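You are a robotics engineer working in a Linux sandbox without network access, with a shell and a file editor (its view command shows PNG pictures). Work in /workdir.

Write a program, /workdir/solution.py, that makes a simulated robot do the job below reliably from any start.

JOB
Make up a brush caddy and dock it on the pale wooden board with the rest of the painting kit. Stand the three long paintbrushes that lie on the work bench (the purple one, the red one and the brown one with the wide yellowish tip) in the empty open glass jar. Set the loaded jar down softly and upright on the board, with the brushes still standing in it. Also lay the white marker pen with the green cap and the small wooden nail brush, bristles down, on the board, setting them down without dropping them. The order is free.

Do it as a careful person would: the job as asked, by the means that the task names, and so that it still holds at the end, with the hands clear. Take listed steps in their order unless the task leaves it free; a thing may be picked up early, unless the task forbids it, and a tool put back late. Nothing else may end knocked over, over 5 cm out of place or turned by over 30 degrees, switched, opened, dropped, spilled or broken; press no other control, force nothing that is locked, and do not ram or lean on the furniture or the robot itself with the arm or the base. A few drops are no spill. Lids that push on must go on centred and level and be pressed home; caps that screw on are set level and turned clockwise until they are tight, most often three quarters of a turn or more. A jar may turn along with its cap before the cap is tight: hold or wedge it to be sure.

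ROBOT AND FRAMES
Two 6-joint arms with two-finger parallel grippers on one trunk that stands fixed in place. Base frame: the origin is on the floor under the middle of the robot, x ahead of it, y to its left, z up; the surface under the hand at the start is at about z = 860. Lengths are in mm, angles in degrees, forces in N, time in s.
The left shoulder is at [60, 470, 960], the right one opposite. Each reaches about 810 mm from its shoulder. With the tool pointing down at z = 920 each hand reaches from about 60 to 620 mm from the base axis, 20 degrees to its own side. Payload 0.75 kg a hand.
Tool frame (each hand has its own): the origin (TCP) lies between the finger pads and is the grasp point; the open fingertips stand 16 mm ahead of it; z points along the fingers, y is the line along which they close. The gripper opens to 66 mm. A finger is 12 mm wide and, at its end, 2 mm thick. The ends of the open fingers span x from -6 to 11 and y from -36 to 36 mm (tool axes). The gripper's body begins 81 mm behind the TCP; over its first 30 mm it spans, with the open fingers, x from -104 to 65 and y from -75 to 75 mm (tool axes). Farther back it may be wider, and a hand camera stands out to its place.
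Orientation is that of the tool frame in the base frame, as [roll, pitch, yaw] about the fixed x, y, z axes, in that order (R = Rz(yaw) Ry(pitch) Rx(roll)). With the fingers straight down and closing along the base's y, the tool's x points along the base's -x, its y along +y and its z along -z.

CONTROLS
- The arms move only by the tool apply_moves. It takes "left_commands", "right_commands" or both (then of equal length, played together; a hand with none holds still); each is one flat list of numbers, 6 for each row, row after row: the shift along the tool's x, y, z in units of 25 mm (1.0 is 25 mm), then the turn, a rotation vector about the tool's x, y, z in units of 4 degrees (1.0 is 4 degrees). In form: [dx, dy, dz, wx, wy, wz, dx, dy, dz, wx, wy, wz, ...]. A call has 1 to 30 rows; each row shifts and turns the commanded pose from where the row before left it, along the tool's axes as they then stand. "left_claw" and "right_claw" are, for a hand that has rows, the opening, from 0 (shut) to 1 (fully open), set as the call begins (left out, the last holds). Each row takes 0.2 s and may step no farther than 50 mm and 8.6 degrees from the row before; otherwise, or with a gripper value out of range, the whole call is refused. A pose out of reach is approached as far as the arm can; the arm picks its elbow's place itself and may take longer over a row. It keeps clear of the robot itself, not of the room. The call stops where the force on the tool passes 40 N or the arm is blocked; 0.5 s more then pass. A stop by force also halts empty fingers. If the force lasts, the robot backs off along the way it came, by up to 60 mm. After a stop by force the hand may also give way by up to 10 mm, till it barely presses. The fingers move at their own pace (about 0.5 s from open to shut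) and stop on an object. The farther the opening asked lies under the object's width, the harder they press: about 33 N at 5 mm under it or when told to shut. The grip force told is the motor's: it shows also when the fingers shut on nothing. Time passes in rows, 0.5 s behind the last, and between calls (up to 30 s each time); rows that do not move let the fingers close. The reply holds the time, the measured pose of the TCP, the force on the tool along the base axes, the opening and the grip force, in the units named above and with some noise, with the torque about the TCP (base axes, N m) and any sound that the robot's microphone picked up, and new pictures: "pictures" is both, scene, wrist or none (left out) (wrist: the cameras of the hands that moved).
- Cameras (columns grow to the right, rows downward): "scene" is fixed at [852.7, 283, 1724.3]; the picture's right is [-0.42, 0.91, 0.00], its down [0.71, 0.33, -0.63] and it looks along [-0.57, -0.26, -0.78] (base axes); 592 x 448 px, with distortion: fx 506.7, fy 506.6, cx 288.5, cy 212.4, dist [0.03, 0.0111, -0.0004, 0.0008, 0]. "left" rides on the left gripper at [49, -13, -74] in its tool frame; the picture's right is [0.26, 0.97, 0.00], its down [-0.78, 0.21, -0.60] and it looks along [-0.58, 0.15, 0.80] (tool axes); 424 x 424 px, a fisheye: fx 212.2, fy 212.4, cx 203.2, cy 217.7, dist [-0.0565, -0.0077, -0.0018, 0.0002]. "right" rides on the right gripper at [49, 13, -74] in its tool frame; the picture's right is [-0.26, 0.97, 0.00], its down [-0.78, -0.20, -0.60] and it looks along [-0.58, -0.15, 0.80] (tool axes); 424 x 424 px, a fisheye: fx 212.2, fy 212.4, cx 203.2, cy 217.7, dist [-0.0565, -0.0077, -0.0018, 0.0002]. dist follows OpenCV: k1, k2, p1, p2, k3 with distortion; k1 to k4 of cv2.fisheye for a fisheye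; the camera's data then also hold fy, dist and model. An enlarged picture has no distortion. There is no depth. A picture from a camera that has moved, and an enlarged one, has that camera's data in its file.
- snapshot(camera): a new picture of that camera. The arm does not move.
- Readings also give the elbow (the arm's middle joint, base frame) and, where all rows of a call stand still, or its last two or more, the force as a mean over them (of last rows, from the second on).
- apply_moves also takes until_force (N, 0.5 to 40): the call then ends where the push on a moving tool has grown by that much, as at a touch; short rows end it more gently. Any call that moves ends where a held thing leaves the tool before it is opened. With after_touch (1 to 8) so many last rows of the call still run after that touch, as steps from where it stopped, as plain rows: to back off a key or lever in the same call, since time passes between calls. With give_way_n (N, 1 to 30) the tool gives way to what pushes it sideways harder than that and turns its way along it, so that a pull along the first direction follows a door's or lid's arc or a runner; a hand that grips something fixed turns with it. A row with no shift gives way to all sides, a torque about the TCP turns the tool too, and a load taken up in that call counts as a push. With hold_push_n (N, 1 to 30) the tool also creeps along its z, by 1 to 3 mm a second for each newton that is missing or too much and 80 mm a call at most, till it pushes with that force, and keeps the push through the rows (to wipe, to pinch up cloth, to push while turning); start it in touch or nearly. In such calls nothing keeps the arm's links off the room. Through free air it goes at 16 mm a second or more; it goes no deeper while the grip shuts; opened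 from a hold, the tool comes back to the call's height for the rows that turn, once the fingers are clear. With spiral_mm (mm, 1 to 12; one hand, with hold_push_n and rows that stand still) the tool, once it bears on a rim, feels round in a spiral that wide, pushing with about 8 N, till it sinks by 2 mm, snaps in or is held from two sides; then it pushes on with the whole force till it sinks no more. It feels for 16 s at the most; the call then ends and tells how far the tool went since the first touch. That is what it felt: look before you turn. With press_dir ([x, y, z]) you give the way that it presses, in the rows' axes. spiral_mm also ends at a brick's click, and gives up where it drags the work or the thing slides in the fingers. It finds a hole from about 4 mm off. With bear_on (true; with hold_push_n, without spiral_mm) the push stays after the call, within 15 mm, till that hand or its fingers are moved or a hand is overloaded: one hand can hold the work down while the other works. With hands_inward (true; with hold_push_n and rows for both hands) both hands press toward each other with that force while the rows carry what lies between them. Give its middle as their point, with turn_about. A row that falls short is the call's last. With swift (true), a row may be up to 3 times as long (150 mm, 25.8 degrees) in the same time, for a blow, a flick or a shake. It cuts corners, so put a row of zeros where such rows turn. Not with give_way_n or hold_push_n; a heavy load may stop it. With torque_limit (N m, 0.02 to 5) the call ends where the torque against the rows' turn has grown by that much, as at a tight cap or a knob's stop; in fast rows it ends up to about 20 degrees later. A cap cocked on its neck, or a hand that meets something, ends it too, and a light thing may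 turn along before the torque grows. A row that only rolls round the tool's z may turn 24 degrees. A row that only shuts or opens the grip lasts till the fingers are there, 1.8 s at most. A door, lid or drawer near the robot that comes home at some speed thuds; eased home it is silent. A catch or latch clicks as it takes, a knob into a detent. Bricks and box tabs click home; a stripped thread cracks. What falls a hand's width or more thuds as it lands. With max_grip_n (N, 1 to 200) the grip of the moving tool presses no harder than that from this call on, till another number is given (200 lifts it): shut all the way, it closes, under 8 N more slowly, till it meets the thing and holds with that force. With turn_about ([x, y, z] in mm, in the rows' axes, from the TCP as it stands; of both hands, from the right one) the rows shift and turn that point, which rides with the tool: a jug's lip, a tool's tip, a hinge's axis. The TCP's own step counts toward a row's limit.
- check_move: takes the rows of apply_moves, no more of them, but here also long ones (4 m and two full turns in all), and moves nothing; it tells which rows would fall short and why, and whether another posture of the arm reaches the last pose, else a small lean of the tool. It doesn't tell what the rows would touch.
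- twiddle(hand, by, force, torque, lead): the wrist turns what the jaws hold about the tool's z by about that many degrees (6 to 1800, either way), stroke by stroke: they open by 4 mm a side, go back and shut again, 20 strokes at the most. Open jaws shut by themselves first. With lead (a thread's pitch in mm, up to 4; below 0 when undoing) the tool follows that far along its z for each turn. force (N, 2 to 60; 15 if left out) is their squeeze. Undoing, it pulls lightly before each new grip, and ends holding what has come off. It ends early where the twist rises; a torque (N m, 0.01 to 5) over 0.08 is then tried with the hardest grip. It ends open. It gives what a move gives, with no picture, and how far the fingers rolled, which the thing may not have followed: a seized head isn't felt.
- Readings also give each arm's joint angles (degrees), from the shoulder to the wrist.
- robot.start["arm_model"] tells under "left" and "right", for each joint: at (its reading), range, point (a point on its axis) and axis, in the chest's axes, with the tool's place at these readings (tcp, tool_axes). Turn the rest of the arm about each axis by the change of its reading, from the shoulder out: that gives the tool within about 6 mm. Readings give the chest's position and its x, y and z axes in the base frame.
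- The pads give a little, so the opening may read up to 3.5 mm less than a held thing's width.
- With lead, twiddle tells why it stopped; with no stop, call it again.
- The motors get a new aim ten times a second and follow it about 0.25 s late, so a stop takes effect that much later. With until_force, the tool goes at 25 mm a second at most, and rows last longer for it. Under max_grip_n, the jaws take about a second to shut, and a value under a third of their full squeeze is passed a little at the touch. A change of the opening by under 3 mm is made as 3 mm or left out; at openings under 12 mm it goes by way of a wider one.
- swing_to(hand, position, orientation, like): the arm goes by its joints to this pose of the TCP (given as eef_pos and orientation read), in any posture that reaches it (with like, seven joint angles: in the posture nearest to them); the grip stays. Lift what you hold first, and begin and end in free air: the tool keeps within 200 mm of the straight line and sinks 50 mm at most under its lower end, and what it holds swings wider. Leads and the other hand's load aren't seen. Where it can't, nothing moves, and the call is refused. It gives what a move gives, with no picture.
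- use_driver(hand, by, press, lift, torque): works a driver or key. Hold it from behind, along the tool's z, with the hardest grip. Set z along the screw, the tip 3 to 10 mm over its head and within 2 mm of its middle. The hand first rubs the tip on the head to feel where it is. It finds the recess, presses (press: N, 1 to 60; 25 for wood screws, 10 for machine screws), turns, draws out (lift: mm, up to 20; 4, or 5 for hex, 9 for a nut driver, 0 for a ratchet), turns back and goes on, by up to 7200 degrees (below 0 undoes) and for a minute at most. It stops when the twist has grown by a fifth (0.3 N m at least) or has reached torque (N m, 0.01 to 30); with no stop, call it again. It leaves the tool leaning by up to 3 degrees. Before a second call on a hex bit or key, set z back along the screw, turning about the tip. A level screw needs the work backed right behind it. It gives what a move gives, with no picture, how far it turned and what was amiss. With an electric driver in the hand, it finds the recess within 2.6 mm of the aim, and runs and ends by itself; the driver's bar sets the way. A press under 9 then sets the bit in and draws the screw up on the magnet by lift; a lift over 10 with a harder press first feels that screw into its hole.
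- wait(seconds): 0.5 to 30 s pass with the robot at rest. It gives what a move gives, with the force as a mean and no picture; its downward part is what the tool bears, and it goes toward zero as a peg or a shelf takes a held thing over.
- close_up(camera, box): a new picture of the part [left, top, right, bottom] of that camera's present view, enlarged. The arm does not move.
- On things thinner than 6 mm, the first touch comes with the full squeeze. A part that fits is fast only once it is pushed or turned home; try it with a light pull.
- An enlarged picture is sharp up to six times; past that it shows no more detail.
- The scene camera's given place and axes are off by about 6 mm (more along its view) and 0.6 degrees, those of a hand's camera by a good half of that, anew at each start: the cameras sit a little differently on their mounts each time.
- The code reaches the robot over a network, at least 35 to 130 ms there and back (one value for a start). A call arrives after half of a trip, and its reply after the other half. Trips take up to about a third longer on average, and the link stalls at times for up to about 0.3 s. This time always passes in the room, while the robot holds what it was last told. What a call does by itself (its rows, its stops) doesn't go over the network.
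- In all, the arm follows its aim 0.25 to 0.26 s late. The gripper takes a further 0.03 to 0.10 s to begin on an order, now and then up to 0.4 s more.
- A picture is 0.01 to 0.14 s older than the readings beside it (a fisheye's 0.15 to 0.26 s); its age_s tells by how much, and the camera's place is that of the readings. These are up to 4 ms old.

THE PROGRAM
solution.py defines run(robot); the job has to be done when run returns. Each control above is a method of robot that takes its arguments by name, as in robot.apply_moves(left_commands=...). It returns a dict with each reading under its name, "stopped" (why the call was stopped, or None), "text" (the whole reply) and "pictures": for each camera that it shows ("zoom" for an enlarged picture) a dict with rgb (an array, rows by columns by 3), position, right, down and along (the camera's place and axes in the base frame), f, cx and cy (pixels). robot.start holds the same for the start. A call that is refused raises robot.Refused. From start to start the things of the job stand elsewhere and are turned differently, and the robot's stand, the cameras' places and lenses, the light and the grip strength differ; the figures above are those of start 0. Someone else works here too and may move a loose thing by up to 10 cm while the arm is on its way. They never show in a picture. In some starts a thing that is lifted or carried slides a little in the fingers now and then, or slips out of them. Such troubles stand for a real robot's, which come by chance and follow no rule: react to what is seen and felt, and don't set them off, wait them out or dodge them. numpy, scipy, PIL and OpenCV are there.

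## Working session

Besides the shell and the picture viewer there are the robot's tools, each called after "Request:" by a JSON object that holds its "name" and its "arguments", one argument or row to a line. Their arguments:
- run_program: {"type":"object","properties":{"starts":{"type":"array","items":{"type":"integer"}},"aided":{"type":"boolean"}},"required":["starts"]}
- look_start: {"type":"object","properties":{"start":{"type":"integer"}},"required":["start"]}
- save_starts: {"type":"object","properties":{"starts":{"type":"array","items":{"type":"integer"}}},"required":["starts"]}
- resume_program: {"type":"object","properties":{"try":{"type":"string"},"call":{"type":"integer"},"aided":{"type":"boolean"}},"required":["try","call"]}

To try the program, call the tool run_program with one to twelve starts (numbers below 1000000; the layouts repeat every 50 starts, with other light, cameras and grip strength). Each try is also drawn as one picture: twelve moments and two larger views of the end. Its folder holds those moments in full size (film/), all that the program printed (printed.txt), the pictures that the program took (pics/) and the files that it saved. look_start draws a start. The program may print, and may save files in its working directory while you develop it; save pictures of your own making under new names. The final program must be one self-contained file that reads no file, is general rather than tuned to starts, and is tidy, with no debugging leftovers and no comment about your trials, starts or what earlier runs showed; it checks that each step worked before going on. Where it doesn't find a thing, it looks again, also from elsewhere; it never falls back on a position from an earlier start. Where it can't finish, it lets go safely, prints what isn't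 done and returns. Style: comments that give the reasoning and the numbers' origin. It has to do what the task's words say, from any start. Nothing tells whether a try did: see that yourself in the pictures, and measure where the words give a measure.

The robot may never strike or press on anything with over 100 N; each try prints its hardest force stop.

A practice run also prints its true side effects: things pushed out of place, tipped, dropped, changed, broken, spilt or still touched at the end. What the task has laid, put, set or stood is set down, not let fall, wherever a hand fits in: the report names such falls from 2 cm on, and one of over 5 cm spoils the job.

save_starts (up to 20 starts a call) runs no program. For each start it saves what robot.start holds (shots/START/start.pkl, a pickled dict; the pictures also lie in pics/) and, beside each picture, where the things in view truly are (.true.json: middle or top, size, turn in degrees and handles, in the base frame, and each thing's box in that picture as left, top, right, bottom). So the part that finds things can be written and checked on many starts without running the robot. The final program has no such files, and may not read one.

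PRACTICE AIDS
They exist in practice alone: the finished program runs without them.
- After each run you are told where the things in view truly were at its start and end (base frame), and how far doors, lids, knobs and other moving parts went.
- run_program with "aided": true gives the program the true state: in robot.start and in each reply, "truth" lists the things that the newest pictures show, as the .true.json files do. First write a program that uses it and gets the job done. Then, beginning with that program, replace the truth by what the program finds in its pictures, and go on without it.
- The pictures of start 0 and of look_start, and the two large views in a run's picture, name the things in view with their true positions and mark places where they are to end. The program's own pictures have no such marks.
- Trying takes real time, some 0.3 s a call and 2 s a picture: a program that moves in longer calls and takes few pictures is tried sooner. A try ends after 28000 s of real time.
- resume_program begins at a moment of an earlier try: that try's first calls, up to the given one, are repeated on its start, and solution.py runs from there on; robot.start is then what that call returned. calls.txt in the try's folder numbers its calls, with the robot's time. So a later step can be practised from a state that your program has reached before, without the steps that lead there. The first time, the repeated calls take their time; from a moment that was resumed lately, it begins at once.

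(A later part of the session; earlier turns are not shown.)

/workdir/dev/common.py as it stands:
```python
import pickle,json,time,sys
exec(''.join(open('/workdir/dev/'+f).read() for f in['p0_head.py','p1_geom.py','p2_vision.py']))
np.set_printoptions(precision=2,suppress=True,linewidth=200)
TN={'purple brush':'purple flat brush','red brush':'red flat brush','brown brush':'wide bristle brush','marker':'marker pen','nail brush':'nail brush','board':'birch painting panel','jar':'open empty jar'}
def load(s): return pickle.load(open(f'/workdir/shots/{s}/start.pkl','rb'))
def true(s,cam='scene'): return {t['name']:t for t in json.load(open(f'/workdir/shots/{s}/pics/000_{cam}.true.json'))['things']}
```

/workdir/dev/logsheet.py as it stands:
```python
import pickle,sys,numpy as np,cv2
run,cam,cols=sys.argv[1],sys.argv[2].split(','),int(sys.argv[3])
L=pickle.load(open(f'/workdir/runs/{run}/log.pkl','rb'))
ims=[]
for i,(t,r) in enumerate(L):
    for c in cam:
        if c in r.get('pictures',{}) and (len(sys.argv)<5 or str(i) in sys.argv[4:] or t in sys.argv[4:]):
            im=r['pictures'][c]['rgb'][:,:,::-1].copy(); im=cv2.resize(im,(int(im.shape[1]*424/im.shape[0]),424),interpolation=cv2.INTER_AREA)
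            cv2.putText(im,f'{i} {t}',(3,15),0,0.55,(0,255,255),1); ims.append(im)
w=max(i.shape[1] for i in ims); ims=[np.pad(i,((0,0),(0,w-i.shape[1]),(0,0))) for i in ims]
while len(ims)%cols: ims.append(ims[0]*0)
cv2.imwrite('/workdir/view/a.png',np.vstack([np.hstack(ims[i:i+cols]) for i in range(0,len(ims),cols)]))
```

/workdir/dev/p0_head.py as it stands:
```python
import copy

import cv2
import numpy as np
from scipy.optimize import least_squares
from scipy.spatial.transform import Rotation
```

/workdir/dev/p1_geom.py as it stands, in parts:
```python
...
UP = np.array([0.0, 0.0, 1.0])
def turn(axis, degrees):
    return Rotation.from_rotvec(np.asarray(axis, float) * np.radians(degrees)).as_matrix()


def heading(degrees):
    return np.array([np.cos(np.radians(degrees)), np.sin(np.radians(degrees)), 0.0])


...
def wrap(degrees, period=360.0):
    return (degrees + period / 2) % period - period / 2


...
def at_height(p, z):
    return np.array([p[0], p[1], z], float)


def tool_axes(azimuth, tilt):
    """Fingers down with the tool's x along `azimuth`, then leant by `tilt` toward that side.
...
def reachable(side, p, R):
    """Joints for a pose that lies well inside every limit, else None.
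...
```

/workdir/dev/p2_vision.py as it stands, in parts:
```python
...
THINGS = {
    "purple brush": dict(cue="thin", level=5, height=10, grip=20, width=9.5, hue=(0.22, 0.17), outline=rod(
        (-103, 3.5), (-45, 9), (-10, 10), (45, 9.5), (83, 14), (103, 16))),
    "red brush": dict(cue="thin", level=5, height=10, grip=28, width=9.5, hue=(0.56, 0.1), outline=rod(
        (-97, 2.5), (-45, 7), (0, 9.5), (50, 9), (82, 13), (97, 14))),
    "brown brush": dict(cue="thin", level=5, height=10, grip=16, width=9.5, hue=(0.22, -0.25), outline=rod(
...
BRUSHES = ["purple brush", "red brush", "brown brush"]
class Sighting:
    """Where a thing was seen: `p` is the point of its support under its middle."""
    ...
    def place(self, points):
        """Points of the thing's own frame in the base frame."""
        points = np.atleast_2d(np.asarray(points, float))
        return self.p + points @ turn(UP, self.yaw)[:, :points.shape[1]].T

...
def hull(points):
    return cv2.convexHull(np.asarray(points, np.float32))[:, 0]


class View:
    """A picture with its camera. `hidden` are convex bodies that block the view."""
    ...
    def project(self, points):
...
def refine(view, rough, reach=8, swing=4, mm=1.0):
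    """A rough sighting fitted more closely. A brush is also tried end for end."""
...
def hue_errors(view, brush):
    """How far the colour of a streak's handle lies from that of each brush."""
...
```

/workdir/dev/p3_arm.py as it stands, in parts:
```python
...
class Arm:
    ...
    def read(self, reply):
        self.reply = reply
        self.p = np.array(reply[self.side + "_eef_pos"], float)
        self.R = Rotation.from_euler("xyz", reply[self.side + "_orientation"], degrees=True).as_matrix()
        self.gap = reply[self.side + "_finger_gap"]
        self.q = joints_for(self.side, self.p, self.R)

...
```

```bash
cd /workdir && python - <<'E'
import pickle
for run in ['004_start0','007_start3']:
    L=pickle.load(open(f'runs/{run}/log.pkl','rb'))
    print(run,[(i,t,*r['pictures']) for i,(t,r) in enumerate(L) if r.get('pictures')])
E
python dev/logsheet.py 004_start0 left,right 5
```

```text
004_start0 [(0, 'start', 'scene', 'right', 'left'), (3, 'jarview', 'scene', 'left'), (4, 'jarview', 'scene', 'left'), (5, 'jarview', 'scene', 'left'), (6, 'jarside', 'zoom'), (7, 'jarhand', 'zoom'), (9, 'hover', 'scene', 'left'), (10, 'hover', 'scene', 'left'), (11, 'hover', 'scene', 'left'), (13, 'still', 'scene', 'left'), (14, 'fingers', 'zoom'), (16, 'shut', 'scene', 'left'), (17, 'lift', 'scene', 'left'), (19, 'above', 'scene', 'left'), (20, 'abovez', 'zoom'), (21, 'above', 'scene', 'left'), (22, 'in', 'scene', 'left'), (24, 'still', 'scene', 'left'), (26, 'open', 'scene', 'left'), (27, 'away', 'scene', 'left'), (28, 'after', 'zoom'), (30, 'hover', 'scene', 'left'), (31, 'hover', 'scene', 'left'), (32, 'hover', 'scene', 'left'), (34, 'still', 'scene', 'left'), (35, 'fingers', 'zoom'), (37, 'shut', 'scene', 'left'), (38, 'lift', 'scene', 'left'), (40, 'above', 'scene',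 'left'), (41, 'abovez', 'zoom'), (42, 'above', 'scene', 'left'), (43, 'in', 'scene', 'left'), (45, 'still', 'scene', 'left'), (47, 'open', 'scene', 'left'), (48, 'away', 'scene', 'left'), (49, 'after', 'zoom'), (51, 'hover', 'scene', 'right'), (52, 'hover', 'scene', 'right'), (53, 'hover', 'scene', 'right'), (55, 'still', 'scene', 'right'), (56, 'fingers', 'zoom'), (58, 'shut', 'scene', 'right'), (59, 'lift', 'scene', 'right')]
007_start3 [(0, 'start', 'scene', 'right', 'left'), (7, 'x', 'zoom'), (11, 'y', 'zoom'), (13, 'map', 'scene'), (14, 'hover', 'left'), (15, 'map', 'scene'), (16, 'hover', 'left'), (17, 'hover', 'left'), (18, 'hover', 'left'), (20, 'open', 'left'), (22, 'lift', 'left'), (23, 'map', 'scene'), (24, 'jarref', 'zoom'), (26, 'above', 'scene', 'left'), (27, 'above', 'scene', 'left'), (28, 'tipzoom', 'zoom'), (31, 'in', 'scene', 'left'), (32, 'in', 'scene', 'left'), (34, 'bottom', 'scene', 'left'), (35, 'open', 'scene', 'left'), (36, 'away', 'scene', 'left'), (37, 'after', 'zoom'), (39, 'map', 'scene'), (40, 'hover', 'left'), (41, 'map', 'scene'), (42, 'hover', 'left'), (43, 'hover', 'left'), (45, 'open', 'left'), (47, 'lift', 'left'), (48, 'map', 'scene'), (49, 'jarref', 'zoom'), (51, 'above', 'scene', 'left'), (52, 'tipzoom', 'zoom'), (55, 'in', 'scene', 'left'), (56, 'in', 'scene', 'left'), (58, 'bottom', 'scene', 'left'), (59, 'open', 'scene', 'left'), (60, 'away', 'scene', 'left'), (61, 'after', 'zoom'), (63, 'map', 'scene'), (64, 'hover', 'right'), (65, 'map', 'scene'), (66, 'hover', 'right'), (67, 'hover', 'right'), (68, 'hover', 'right'), (70, 'open', 'right'), (72, 'lift', 'right'), (73, 'map', 'scene'), (74, 'jarref', 'zoom'), (76, 'above', 'scene', 'right'), (77, 'above', 'scene', 'right'), (78, 'above', 'scene', 'right'), (79, 'tipzoom', 'zoom'),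 (83, 'in', 'scene', 'right'), (84, 'in', 'scene', 'right'), (86, 'bottom', 'scene', 'right'), (87, 'open', 'scene', 'right'), (88, 'away', 'scene', 'right'), (89, 'after', 'zoom'), (91, 'map', 'scene'), (92, 'jarref', 'zoom'), (93, 'jarview', 'scene', 'left'), (94, 'jarview', 'scene', 'left'), (95, 'jarwz', 'zoom'), (96, 'jarhand', 'zoom'), (97, 'jarview', 'scene', 'left'), (98, 'jarview', 'scene', 'left'), (99, 'jarwz', 'zoom'), (100, 'jarhand', 'zoom'), (101, 'jarview', 'scene', 'left'), (102, 'jarwz', 'zoom'), (103, 'jarhand', 'zoom'), (104, 'jarview', 'scene', 'left'), (105, 'jarview', 'scene', 'left'), (106, 'jarview', 'scene', 'left'), (107, 'jarview', 'scene', 'left'), (108, 'jarwz', 'zoom'), (109, 'jarhand', 'zoom'), (110, 'jarat', 'scene', 'left'), (111, 'jarhand', 'zoom'), (112, 'shut', 'scene', 'left'), (113, 'lift', 'scene', 'left'), (114, 'map', 'scene'), (115, 'carry', 'scene', 'left'), (117, 'down', 'scene', 'left'), (119, 'away', 'scene', 'left'), (120, 'park', 'scene'), (121, 'end', 'zoom')]
```

View /workdir/view/a.png

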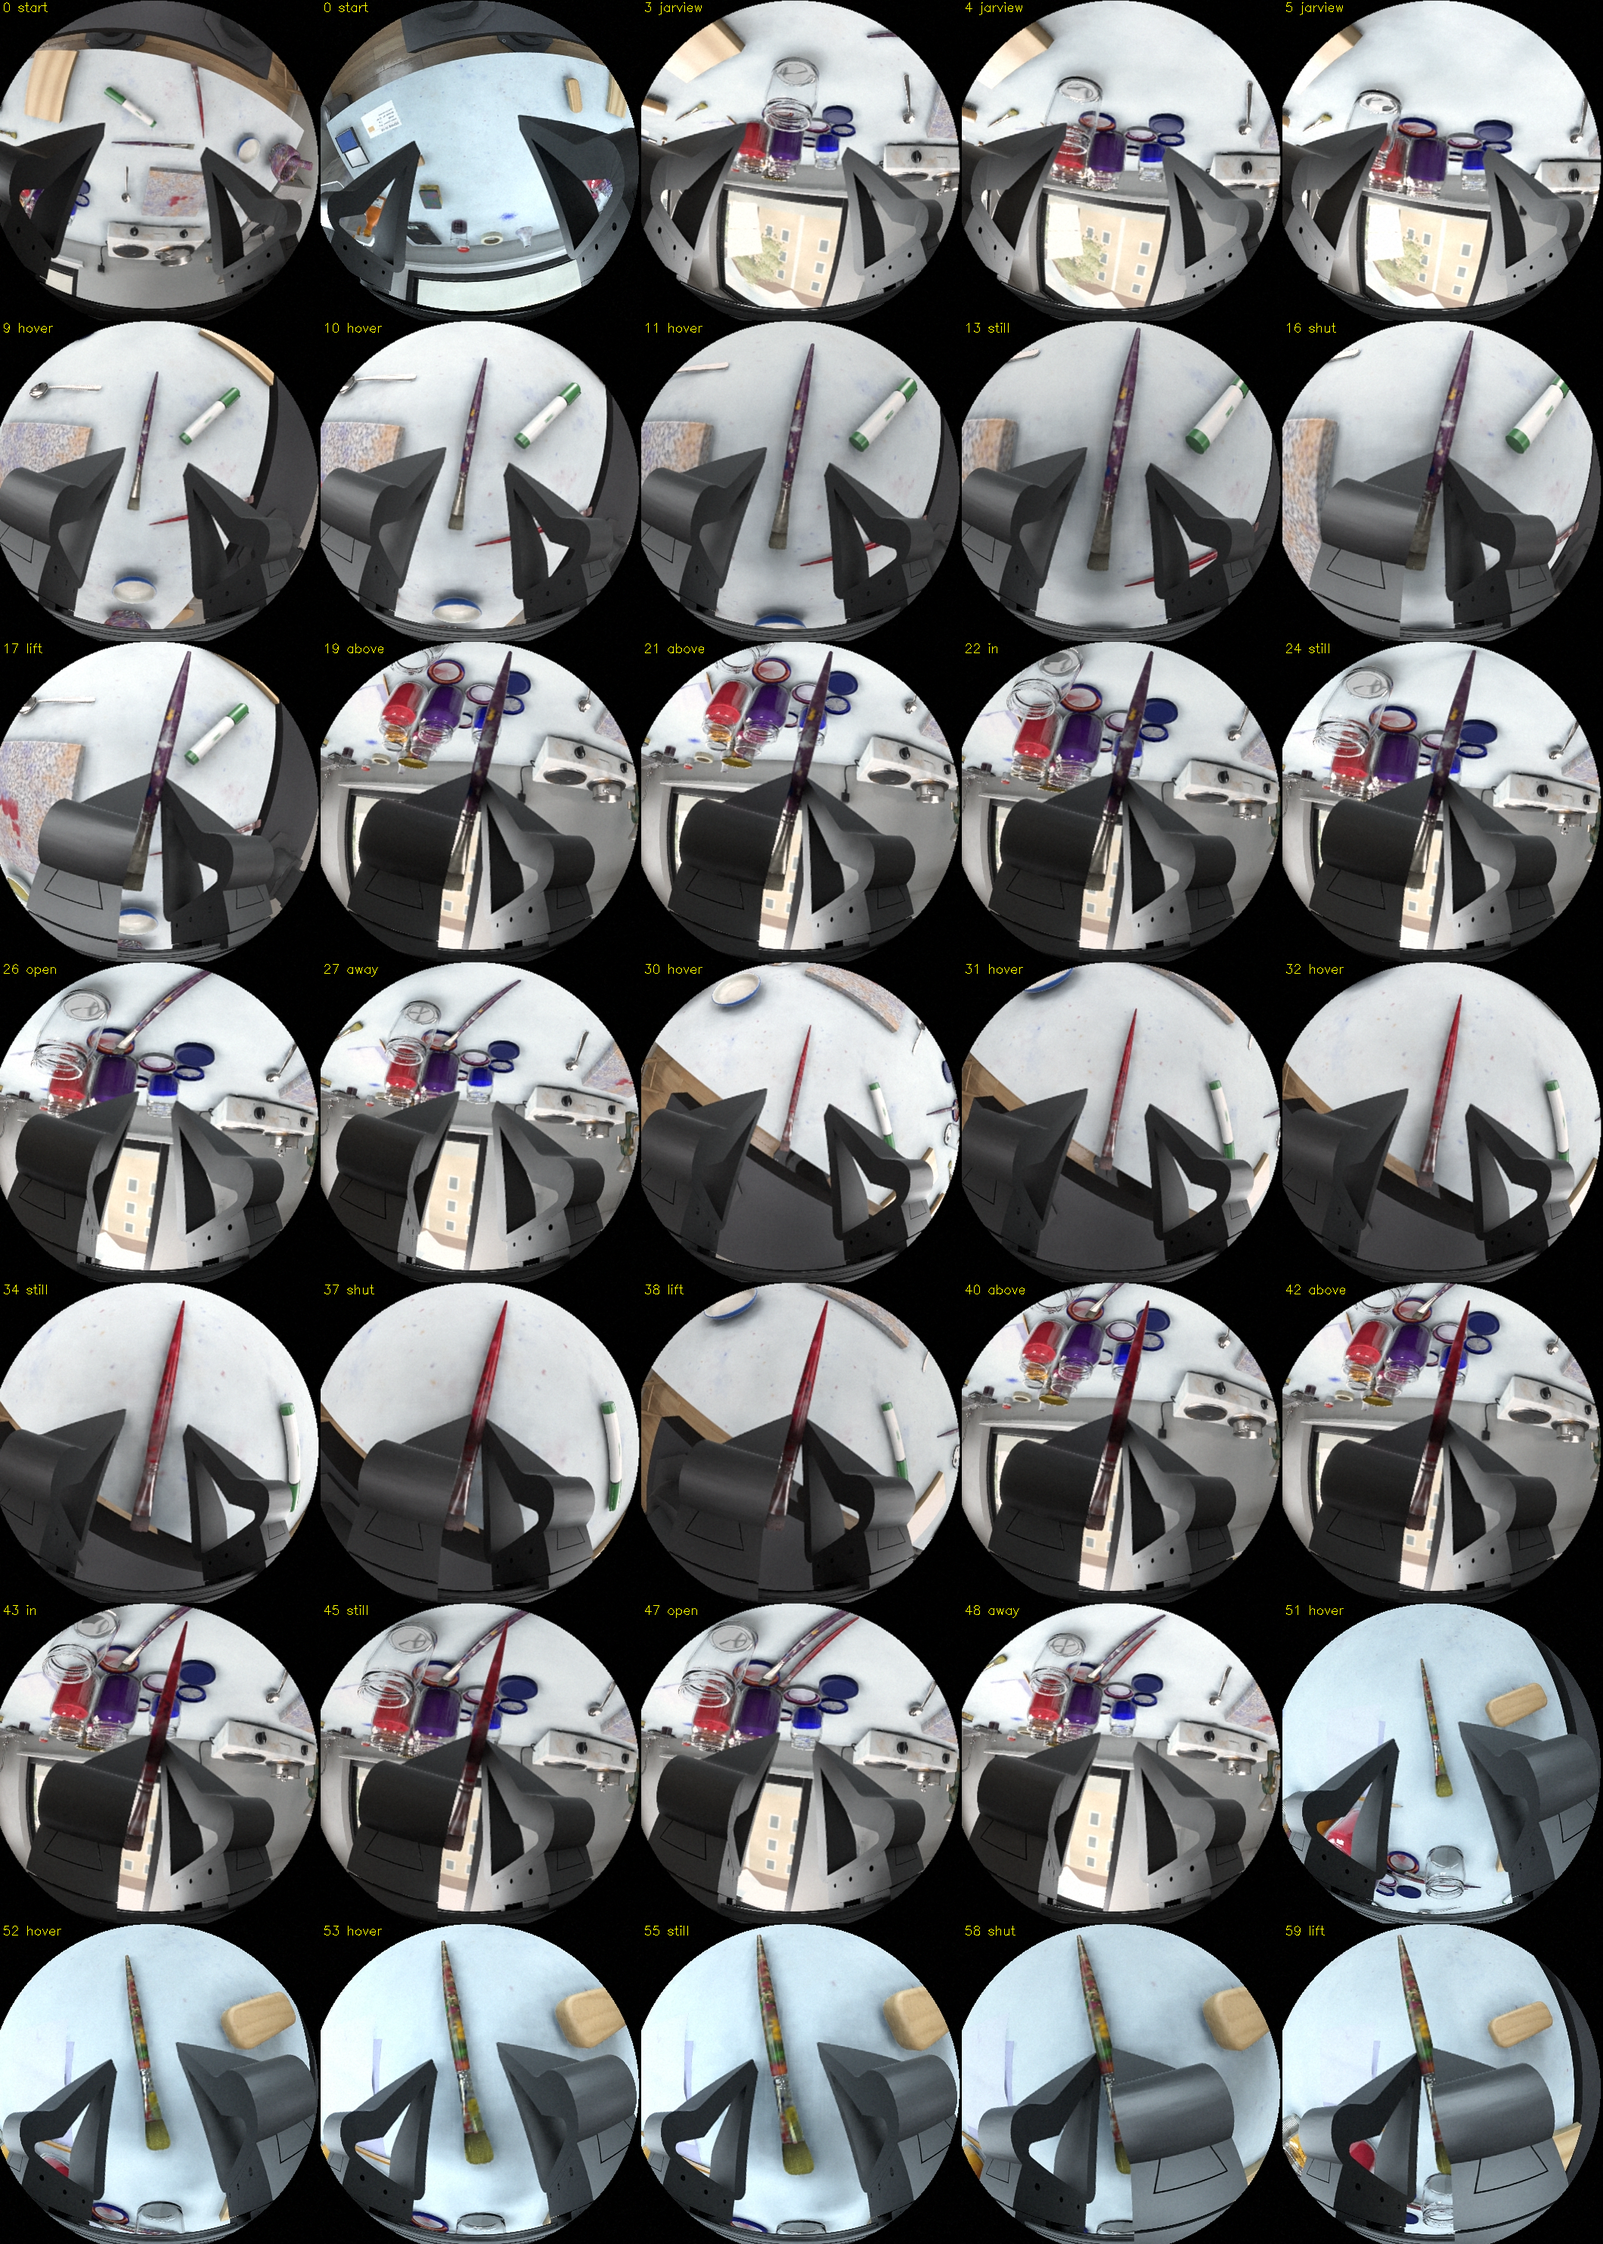

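```bash
cd /workdir && cat >> dev/p1_geom.py <<'E'


def block(x, y, z):
    return np.array([(a, b, c) for a in x for b in y for c in z], float)


def finger_bodies(gap):
    """Both fingers in the tool frame, as convex pieces: they widen and thicken behind the tips."""
    stations = [(16, 5, 3), (-10, 13, 12), (-35, 22, 21), (-52, 29, 25), (-72, 29, 25)]  # z, half width, thickness
    return [np.vstack([block((-w, w), (side * gap / 2, side * (gap / 2 + t)), [z]) for z, w, t in pair])
            for side in (-1, 1) for pair in zip(stations, stations[1:])]


def hand_bodies(gap):
    """The whole hand in the tool frame: fingers, their rail, the two cameras' mounts and the wrist."""
    return finger_bodies(gap) + [block((-24, 24), (-75, 75), (-100, -72)), block((-112, -24), (-25, 25), (-135, -83)),
                                 block((24, 65), (-24, 24), (-100, -70)), block((-40, 25), (-35, 35), (-200, -100))]
E
cat > /tmp/t9.py <<'E'
exec(open('/workdir/dev/common.py').read())
def pose(r,s): return np.array(r[s+'_eef_pos']),Rotation.from_euler('xyz',r[s+'_orientation'],degrees=True).as_matrix(),r[s+'_finger_gap']
ims=[]
for run,items in [('004_start0',[(9,'purple brush'),(10,'purple brush'),(11,'purple brush'),(13,'purple brush'),(30,'red brush'),(31,'red brush'),(32,'red brush'),(34,'red brush'),(51,'brown brush'),(52,'brown brush'),(53,'brown brush'),(55,'brown brush')]),('007_start3',[(16,'purple brush'),(18,'purple brush'),(20,'purple brush'),(42,'red brush'),(43,'red brush'),(45,'red brush'),(66,'brown brush'),(68,'brown brush'),(70,'brown brush')])]:
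    L=pickle.load(open(f'/workdir/runs/{run}/log.pkl','rb'))
    for i,n in items:
        r=L[i][1]; s='left' if 'left' in r['pictures'] else 'right'; p,R,g=pose(r,s)
        B=[p+b@R.T for b in finger_bodies(g)]
        v=View(r['pictures'][s],B); t={t['name']:t for t in r['truth']}[TN[n]]
        t0=time.time(); f=refine(v,Sighting(n,at_height(t['centre'],860),t['yaw'],0),25,8)
        print(run,i,n,'z',p[2].round(),(f.p-t['centre'])[:2]@turn(UP,t['yaw'])[:2,:2],wrap(f.yaw-t['yaw']),round(f.score,2),np.array(list(hue_errors(v,f).values())),v.white,round(time.time()-t0,2))
        im=v.rgb[:,:,::-1].astype(np.uint8).copy()
        for b in B: cv2.polylines(im,[hull(v.project(b)).astype(np.int32)],True,(0,255,0))
        o=THINGS[n]['outline']; o=np.vstack([np.linspace(a,b,6) for a,b in zip(o,np.roll(o,-1,0))])
        cv2.polylines(im,[v.project(f.place(o)+UP*5).astype(np.int32)],True,(0,255,255)); ims.append(im)
ims=[ims[i] for i in (0,2,4,6,8,10,12,13,15,16,18,19)]
cv2.imwrite('/workdir/view/a.png',np.vstack([np.hstack(ims[i:i+4]) for i in range(0,12,4)]))
E
python /tmp/t9.py
```

```text
004_start0 9 purple brush z 995.0 [-3.71 -5.59] 4.0 0.99 [0.04 0.31 0.4 ] [228.35 232.91 234.22] 0.29
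004_start0 10 purple brush z 943.0 [-0.61 -4.96] 4.0 1.0 [0.05 0.3  0.4 ] [234.47 239.   240.76] 0.29
004_start0 11 purple brush z 906.0 [ 2.49 -4.34] 4.0 1.04 [0.05 0.3  0.4 ] [206.55 209.81 211.14] 0.29
004_start0 13 purple brush z 878.0 [ 5.59 -3.71] 4.0 1.06 [0.06 0.29 0.41] [199.08 203.09 205.38] 0.29
004_start0 30 red brush z 999.0 [10.93  9.25] 2.0 0.92 [0.38 0.03 0.5 ] [242.89 247.35 247.73] 0.29
004_start0 31 red brush z 941.0 [13.29  4.84] 2.0 0.91 [0.38 0.03 0.5 ] [226.51 230.14 230.32] 0.28
004_start0 32 red brush z 906.0 [10.69  1.63] 2.0 0.93 [0.36 0.02 0.49] [231.85 235.14 235.51] 0.2
004_start0 34 red brush z 876.0 [14.32 -0.06] 2.0 0.86 [0.37 0.03 0.5 ] [244.7  247.63 248.38] 0.16
004_start0 51 brown brush z 991.0 [-7.96 -9.04] -4.0 1.15 [0.47 0.49 0.06] [215.8  237.41 247.52] 0.15
004_start0 52 brown brush z 916.0 [-8.32 -6.06] -3.0 1.08 [0.51 0.52 0.11] [219.65 243.16 254.66] 0.14
004_start0 53 brown brush z 890.0 [-8.45 -5.07] -3.0 1.1 [0.46 0.48 0.07] [231.34 255.69 258.23] 0.15
004_start0 55 brown brush z 880.0 [-4.35 -5.57] -3.0 1.05 [0.5  0.52 0.1 ] [227.62 252.6  257.96] 0.15
007_start3 16 purple brush z 944.0 [3.75 1.99] -2.0 0.92 [0.06 0.29 0.42] [195.3  194.75 193.94] 0.16
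007_start3 18 purple brush z 896.0 [2.5  1.33] -2.0 0.88 [0.07 0.28 0.4 ] [221.55 221.68 220.6 ] 0.18
007_start3 20 purple brush z 877.0 [3.45 1.04] -2.0 0.82 [0.07 0.28 0.39] [205.12 205.65 205.11] 0.19
007_start3 42 red brush z 949.0 [ 4.99 -0.35] -2.0 1.06 [0.39 0.04 0.51] [243.08 241.51 240.39] 0.16
007_start3 43 red brush z 895.0 [5.06 0.65] -2.0 1.06 [0.4  0.06 0.53] [223.35 222.39 221.98] 0.17
007_start3 45 red brush z 876.0 [5.06 0.65] -2.0 1.06 [0.41 0.06 0.53] [215.35 213.99 213.61] 0.15
007_start3 66 brown brush z 943.0 [-10.36  -2.93] 5.0 1.13 [0.51 0.5  0.13] [188.13 209.9  221.04] 0.15
007_start3 68 brown brush z 897.0 [-6.49 -4.35] 5.0 1.12 [0.54 0.53 0.14] [187.82 209.64 220.88] 0.15
007_start3 70 brown brush z 879.0 [-6.59 -5.34] 5.0 1.08 [0.55 0.54 0.14] [194.12 216.5  228.01] 0.15
```

View /workdir/view/a.png

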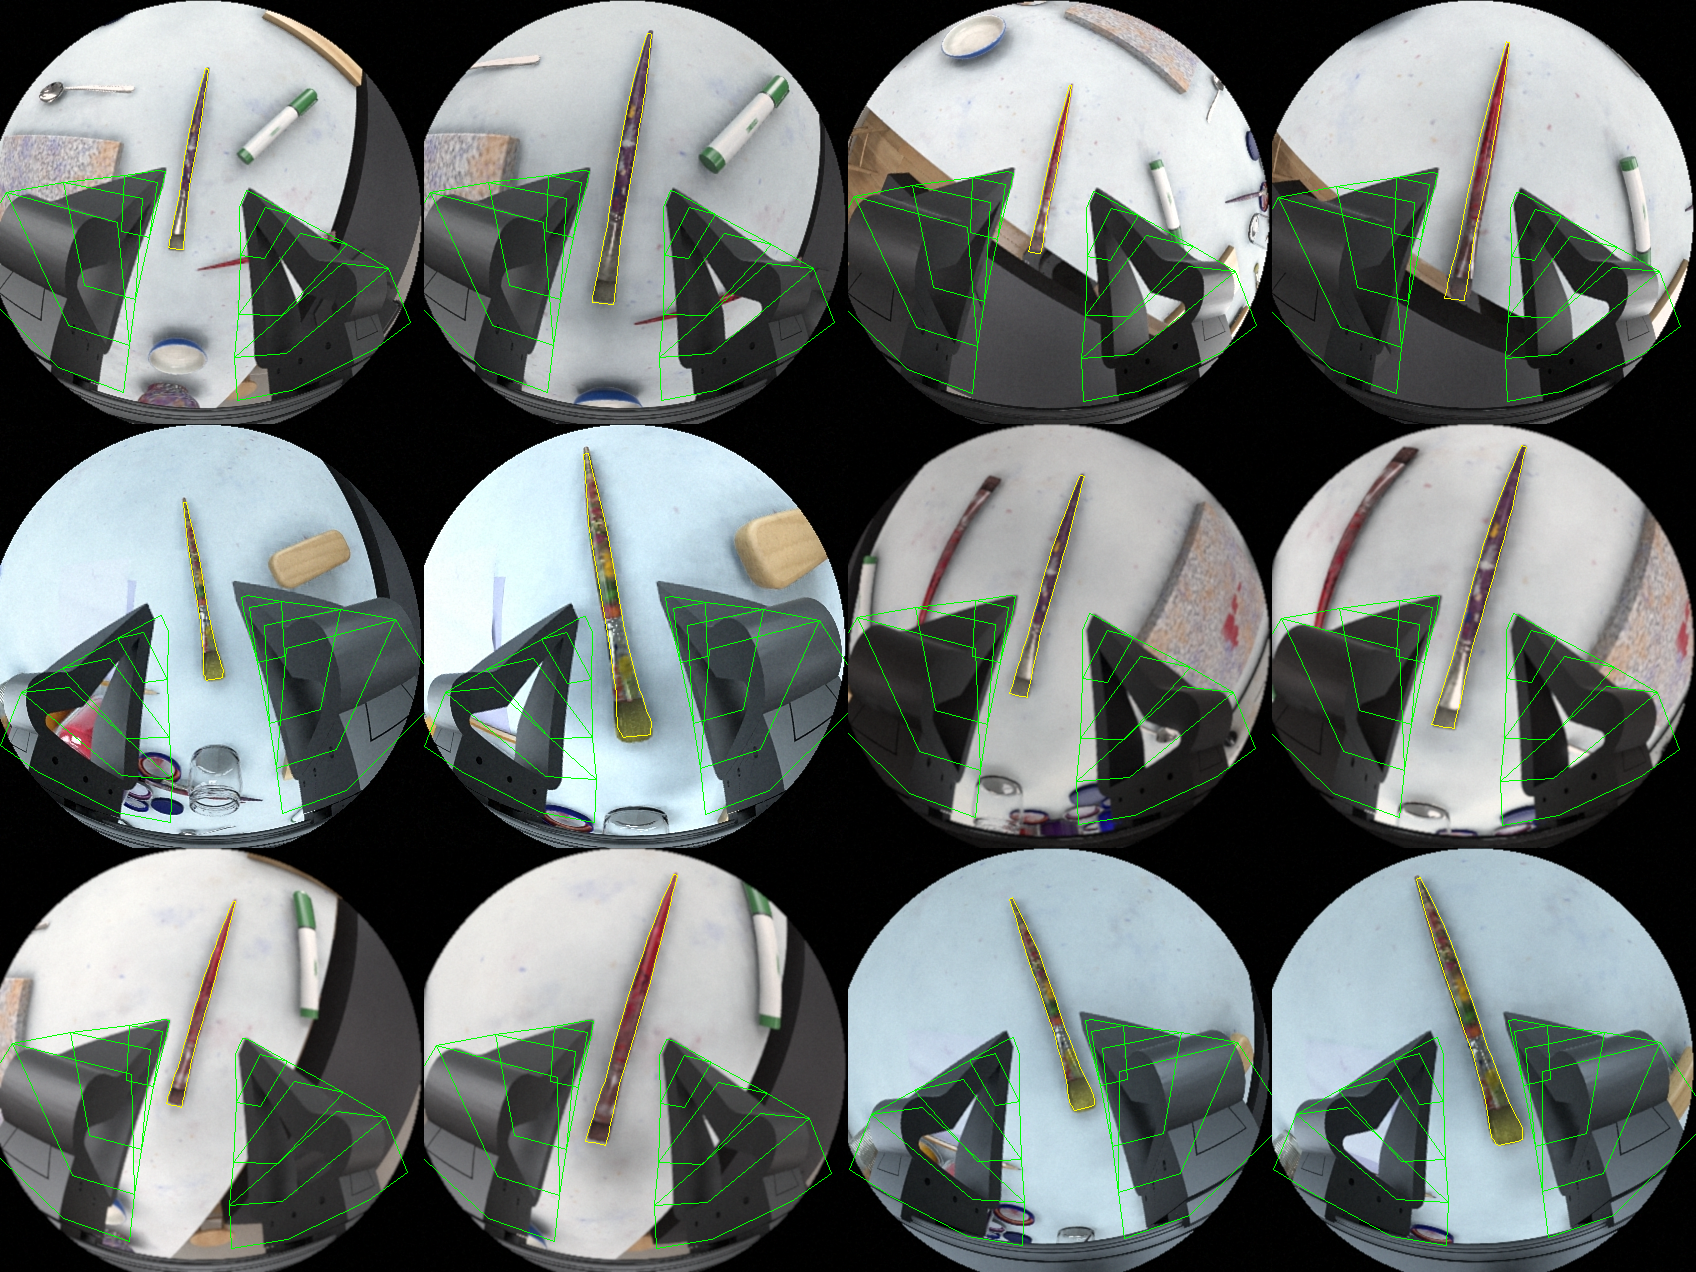

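```bash
cd /workdir && python dev/logsheet.py 007_start3 zoom 3 24 28 37 52 79 89 100 109 121
```

```text
(no output)
```

View /workdir/view/a.png

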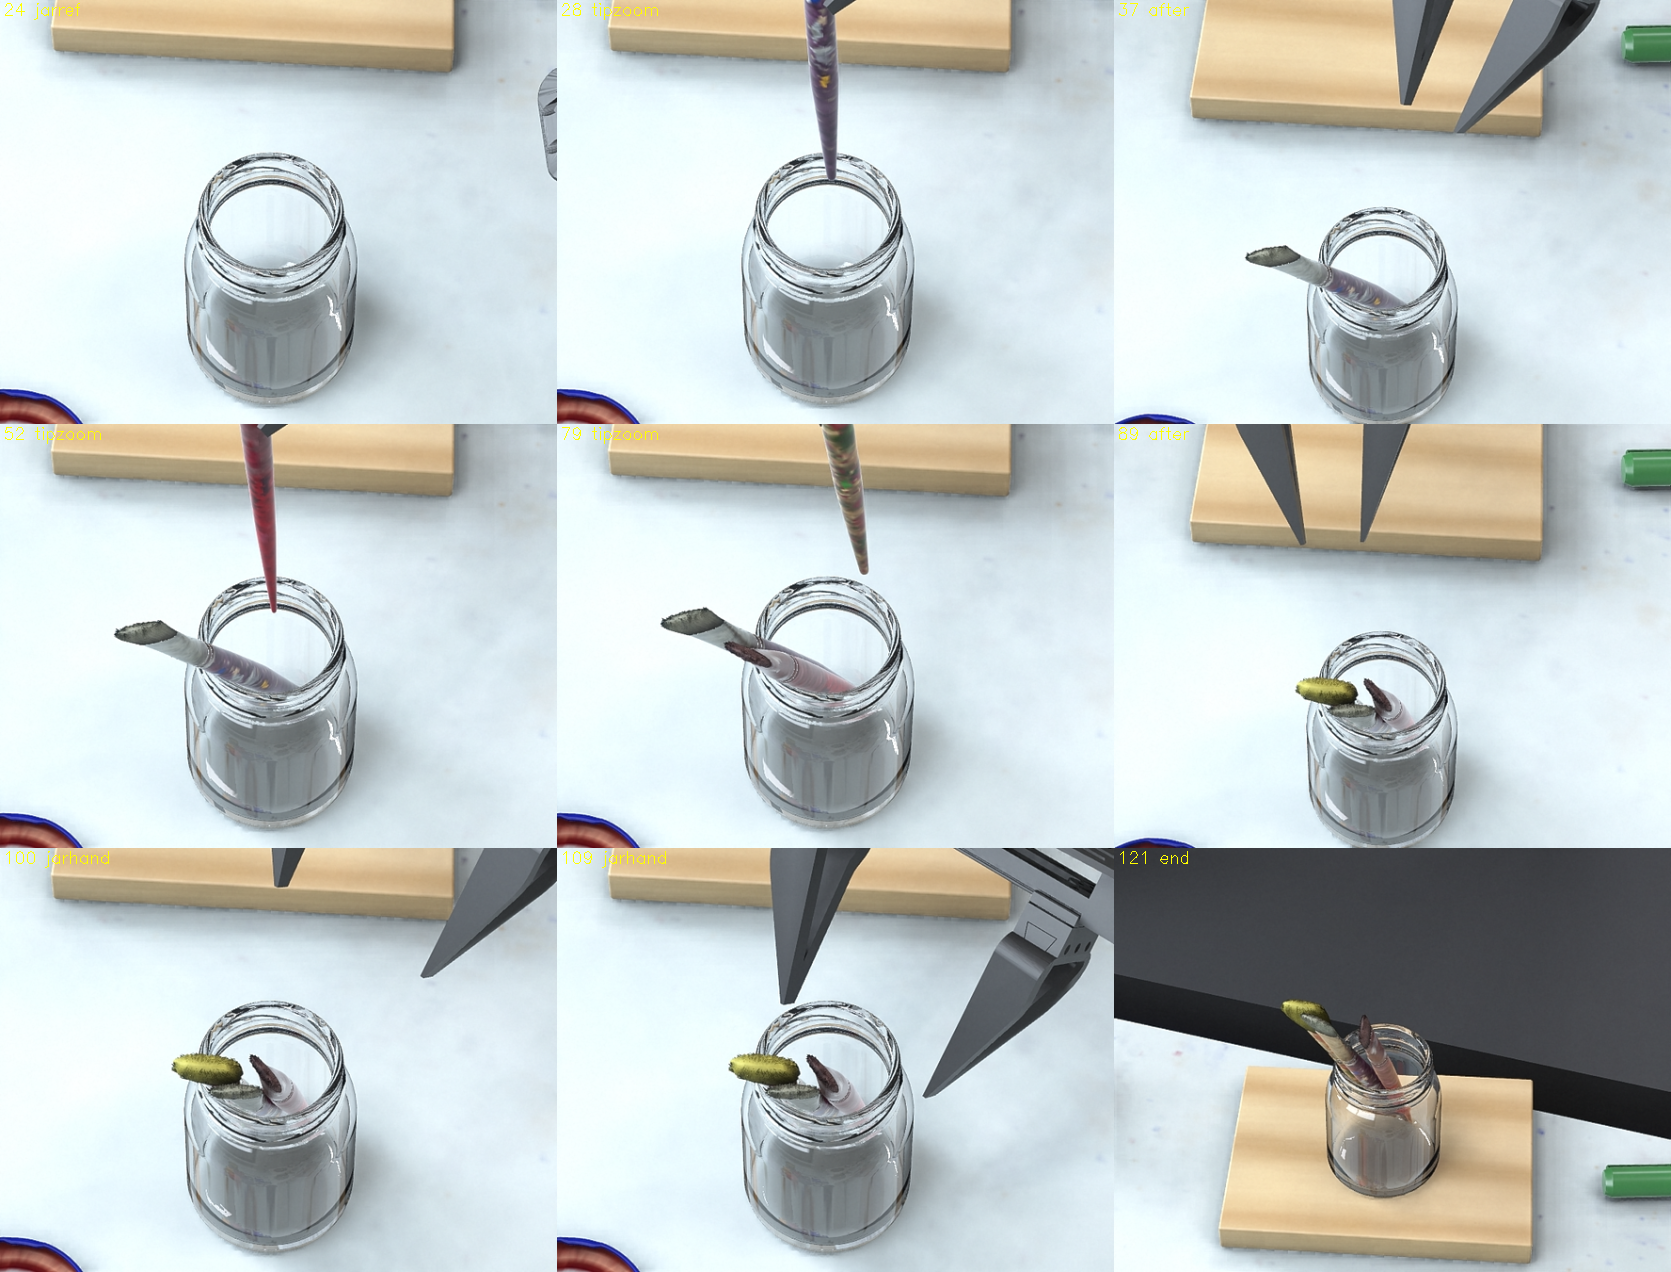

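```bash
cd /workdir
cat > /tmp/t10.py <<'E'
exec(open('/workdir/dev/common.py').read())
from collections import Counter
names=Counter(); 
def allthings(s):
    T={}
    for c in('scene','left','right'): T.update(true(s,c))
    return T
def dist(t,P):
    e=(P-t['centre'])@turn(UP,t['yaw']); h=np.array(t['size'])/2
    if 'jar' in t['name'] : d=np.column_stack([np.hypot(e[:,0],e[:,1])-h[0],np.abs(e[:,2])-h[2]])
    else: d=np.abs(e)-h
    return (np.linalg.norm(np.maximum(d,0),axis=1)+np.minimum(d.max(1),0)).min()
def pts(gap): return np.vstack([np.linspace(a,b,7) for B in hand_bodies(gap) for i,a in enumerate(B) for b in B[:i]])
H=pts(34)
if __name__=='__main__':
  for s in range(40):
    T=allthings(s); names.update((n,tuple(t['size'])) for n,t in T.items() if 'size' in t); out=[]
    for n in BRUSHES:
        t=T[TN[n]]; g=np.array(t['centre'])+heading(t['yaw'])*THINGS[n]['grip']; o=''
        for tilt in(20,10,0):
            R=tool_axes(t['yaw']+180,tilt); p=g-R[:,2]*12
            d,who=min((dist(u,p+H@R.T),m) for m,u in T.items() if m!=TN[n] and 'size' in u)
            rs=''.join(sd[0] for sd in('left','right') if all(reachable(sd,p+UP*h,R) is not None for h in(0,60)))
            o+=' %3d%-2s'%(min(d,99),rs)
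            if tilt==20: w=who if d<20 else ''
        out.append(n[:3]+o+' %-12s'%w[:12])
    print('%2d'%s,*out,sep='|')
  print(names)
E
python /tmp/t10.py
```

```text
 0|pur  31l   28l   25l              |red  90l   86l   81l              |bro  39r   36r   33r              
 1|pur  37l   38l   39l              |red  24l   23l   22l              |bro  36r   44r   53r              
 2|pur   4l   17l   17l  open empty j|red  50l   49l   47l              |bro -29r   -6r   14r  open empty j
 3|pur  58l   57l   55l              |red  44l   47l   49l              |bro  61r   74r   87r              
 4|pur  32l   35l   37l              |red   2l    3l    2l  marker pen  |bro  42r   49r   55r              
 5|pur  13l   14l   14l  red flat bru|red   8l    9l    9l  purple flat |bro  72r   82r   98r              
 6|pur  44l   44l   44l              |red   8l    7l    7l  marker pen  |bro  65r   65r   65r              
 7|pur  87l   92l   81l              |red  32l   31l   30l              |bro  16r   19r   21r  birch painti
 8|pur   4l   24l   42l  open empty j|red  41l   38l   36l              |bro -13     2    22   open empty j
 9|pur  31l   44l   42l              |red  21l   23l   25l              |bro  29r   27r   24r              
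10|pur  33l   32l   31l              |red  99l   99l   92l              |bro  48r   68r   89r              
11|pur  61l   60l   57l              |red  52l   50l   48l              |bro  -3    14r   33r  open empty j
12|pur -13l    0l   21l  open empty j|red  42l   39l   36l              |bro  38r   37r   36r              
13|pur  67    56    46               |red  52l   57l   62l              |bro  36r   37r   37r              
14|pur  32l   34l   37l              |red   3l    5l    7l  marker pen  |bro  73r   74r   76r              
15|pur  42l   43l   43l              |red  40l   42l   43l              |bro  99r   99r   99r              
16|pur  53l   71l   81l              |red  55l   53l   49l              |bro  20r   15r    9r              
17|pur  39l   55l   70l              |red  41l   43l   45l              |bro  64r   63r   61               
18|pur  42l   56l   54l              |red  33l   36l   38l              |bro  70r   67r   66r              
19|pur  34l   38l   41l              |red  12l   14l   16l  purple flat |bro  43r   54r   46r              
20|pur  11    19l   18l  open empty j|red   3l    4l    5l  purple flat |bro  59r   77r   60r              
21|pur  31l   36l   41l              |red  50l   58l   65l              |bro  46r   51r   52r              
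22|pur  60l   57l   53l              |red   2l    1l    0l  marker pen  |bro  55r   60r   63r              
23|pur  22l   23l   24l              |red  45l   55l   57l              |bro   3r    5r    6r  nail brush  
24|pur   9l   30l   45l  open empty j|red  36l   39l   42l              |bro  38r   41r   44r              
25|pur  -7l    5l   19l  open empty j|red  23l   22l   21l              |bro  99r   99r   99r              
26|pur   4l   21l   20l  open empty j|red  26l   25l   25l              |bro -21    -6    15r  open empty j
27|pur   8l   20l   32l  open empty j|red  38l   42l   45l              |bro  44r   54r   64r              
28|pur   9l    9l    9l  marker pen  |red  31l   33l   34l              |bro  38r   62r   68r              
29|pur  29l   46l   43l              |red   3lr   5l    8l  marker pen  |bro  42r   42r   42r              
30|pur  -1l   15l   34l  open empty j|red  49l   55l   58l              |bro  34r   39r   33r              
31|pur  37l   41l   40l              |red  31l   31l   30l              |bro  99r   99r   99r              
32|pur  23l   25l   27l              |red  28l   29l   31l              |bro  43r   56r   71r              
33|pur  14    11l    9l  open empty j|red  67l   73l   77l              |bro  57r   54r   51r              
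34|pur  23l   25l   26l              |red  15l   15l   15l  marker pen  |bro  24r   32r   40r              
35|pur  13l   14l   15l  red flat bru|red   7l    8l    9l  purple flat |bro  54r   61r   58r              
36|pur  90l   85l   78l              |red  18l   20l   23l  marker pen  |bro  69r   65r   58r              
37|pur  25l   28l   29l              |red  42l   40l   39l              |bro  46r   53r   59r              
38|pur  10l   12l   12l  red flat bru|red  12l   12l   11l  purple flat |bro  80r   74r   67r              
39|pur  62l   68l   71l              |red  42l   65l   66l              |bro  58r   76r   79r              
Counter({('purple flat brush', (206.0, 16.0, 10.0)): 40, ('open empty jar', (67.0, 67.0, 86.0)): 40, ('red flat brush', (194.0, 14.0, 9.0)): 40, ('wide bristle brush', (199.0, 22.0, 10.0)): 40, ('birch painting panel', (180.0, 130.0, 18.0)): 40, ('marker pen', (135.0, 20.0, 18.0)): 40, ('nail brush', (95.0, 36.0, 34.0)): 40, ('red-stained jar lid', (70.0, 69.0, 10.0)): 28, ('red pigment jar', (83.0, 83.0, 115.0)): 26, ('pigment spoon', (140.0, 29.0, 14.0)): 18, ('navy jar lid', (64.0, 63.0, 10.0)): 16, ('pencil', (172.0, 7.0, 6.0)): 11, ('violet pigment jar', (83.0, 83.0, 115.0)): 9, ('batch stamp', (62.0, 32.0, 78.0)): 5, ('granite grinding slab', (200.0, 200.0, 20.0)): 3, ('dried dye root', (14.0, 4.0, 4.0)): 2, ('weighing dish', (85.0, 83.0, 30.0)): 1, ('dried dye root', (18.0, 2.0, 2.0)): 1, ('ochre pigment jar', (67.0, 67.0, 116.0)): 1})
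```

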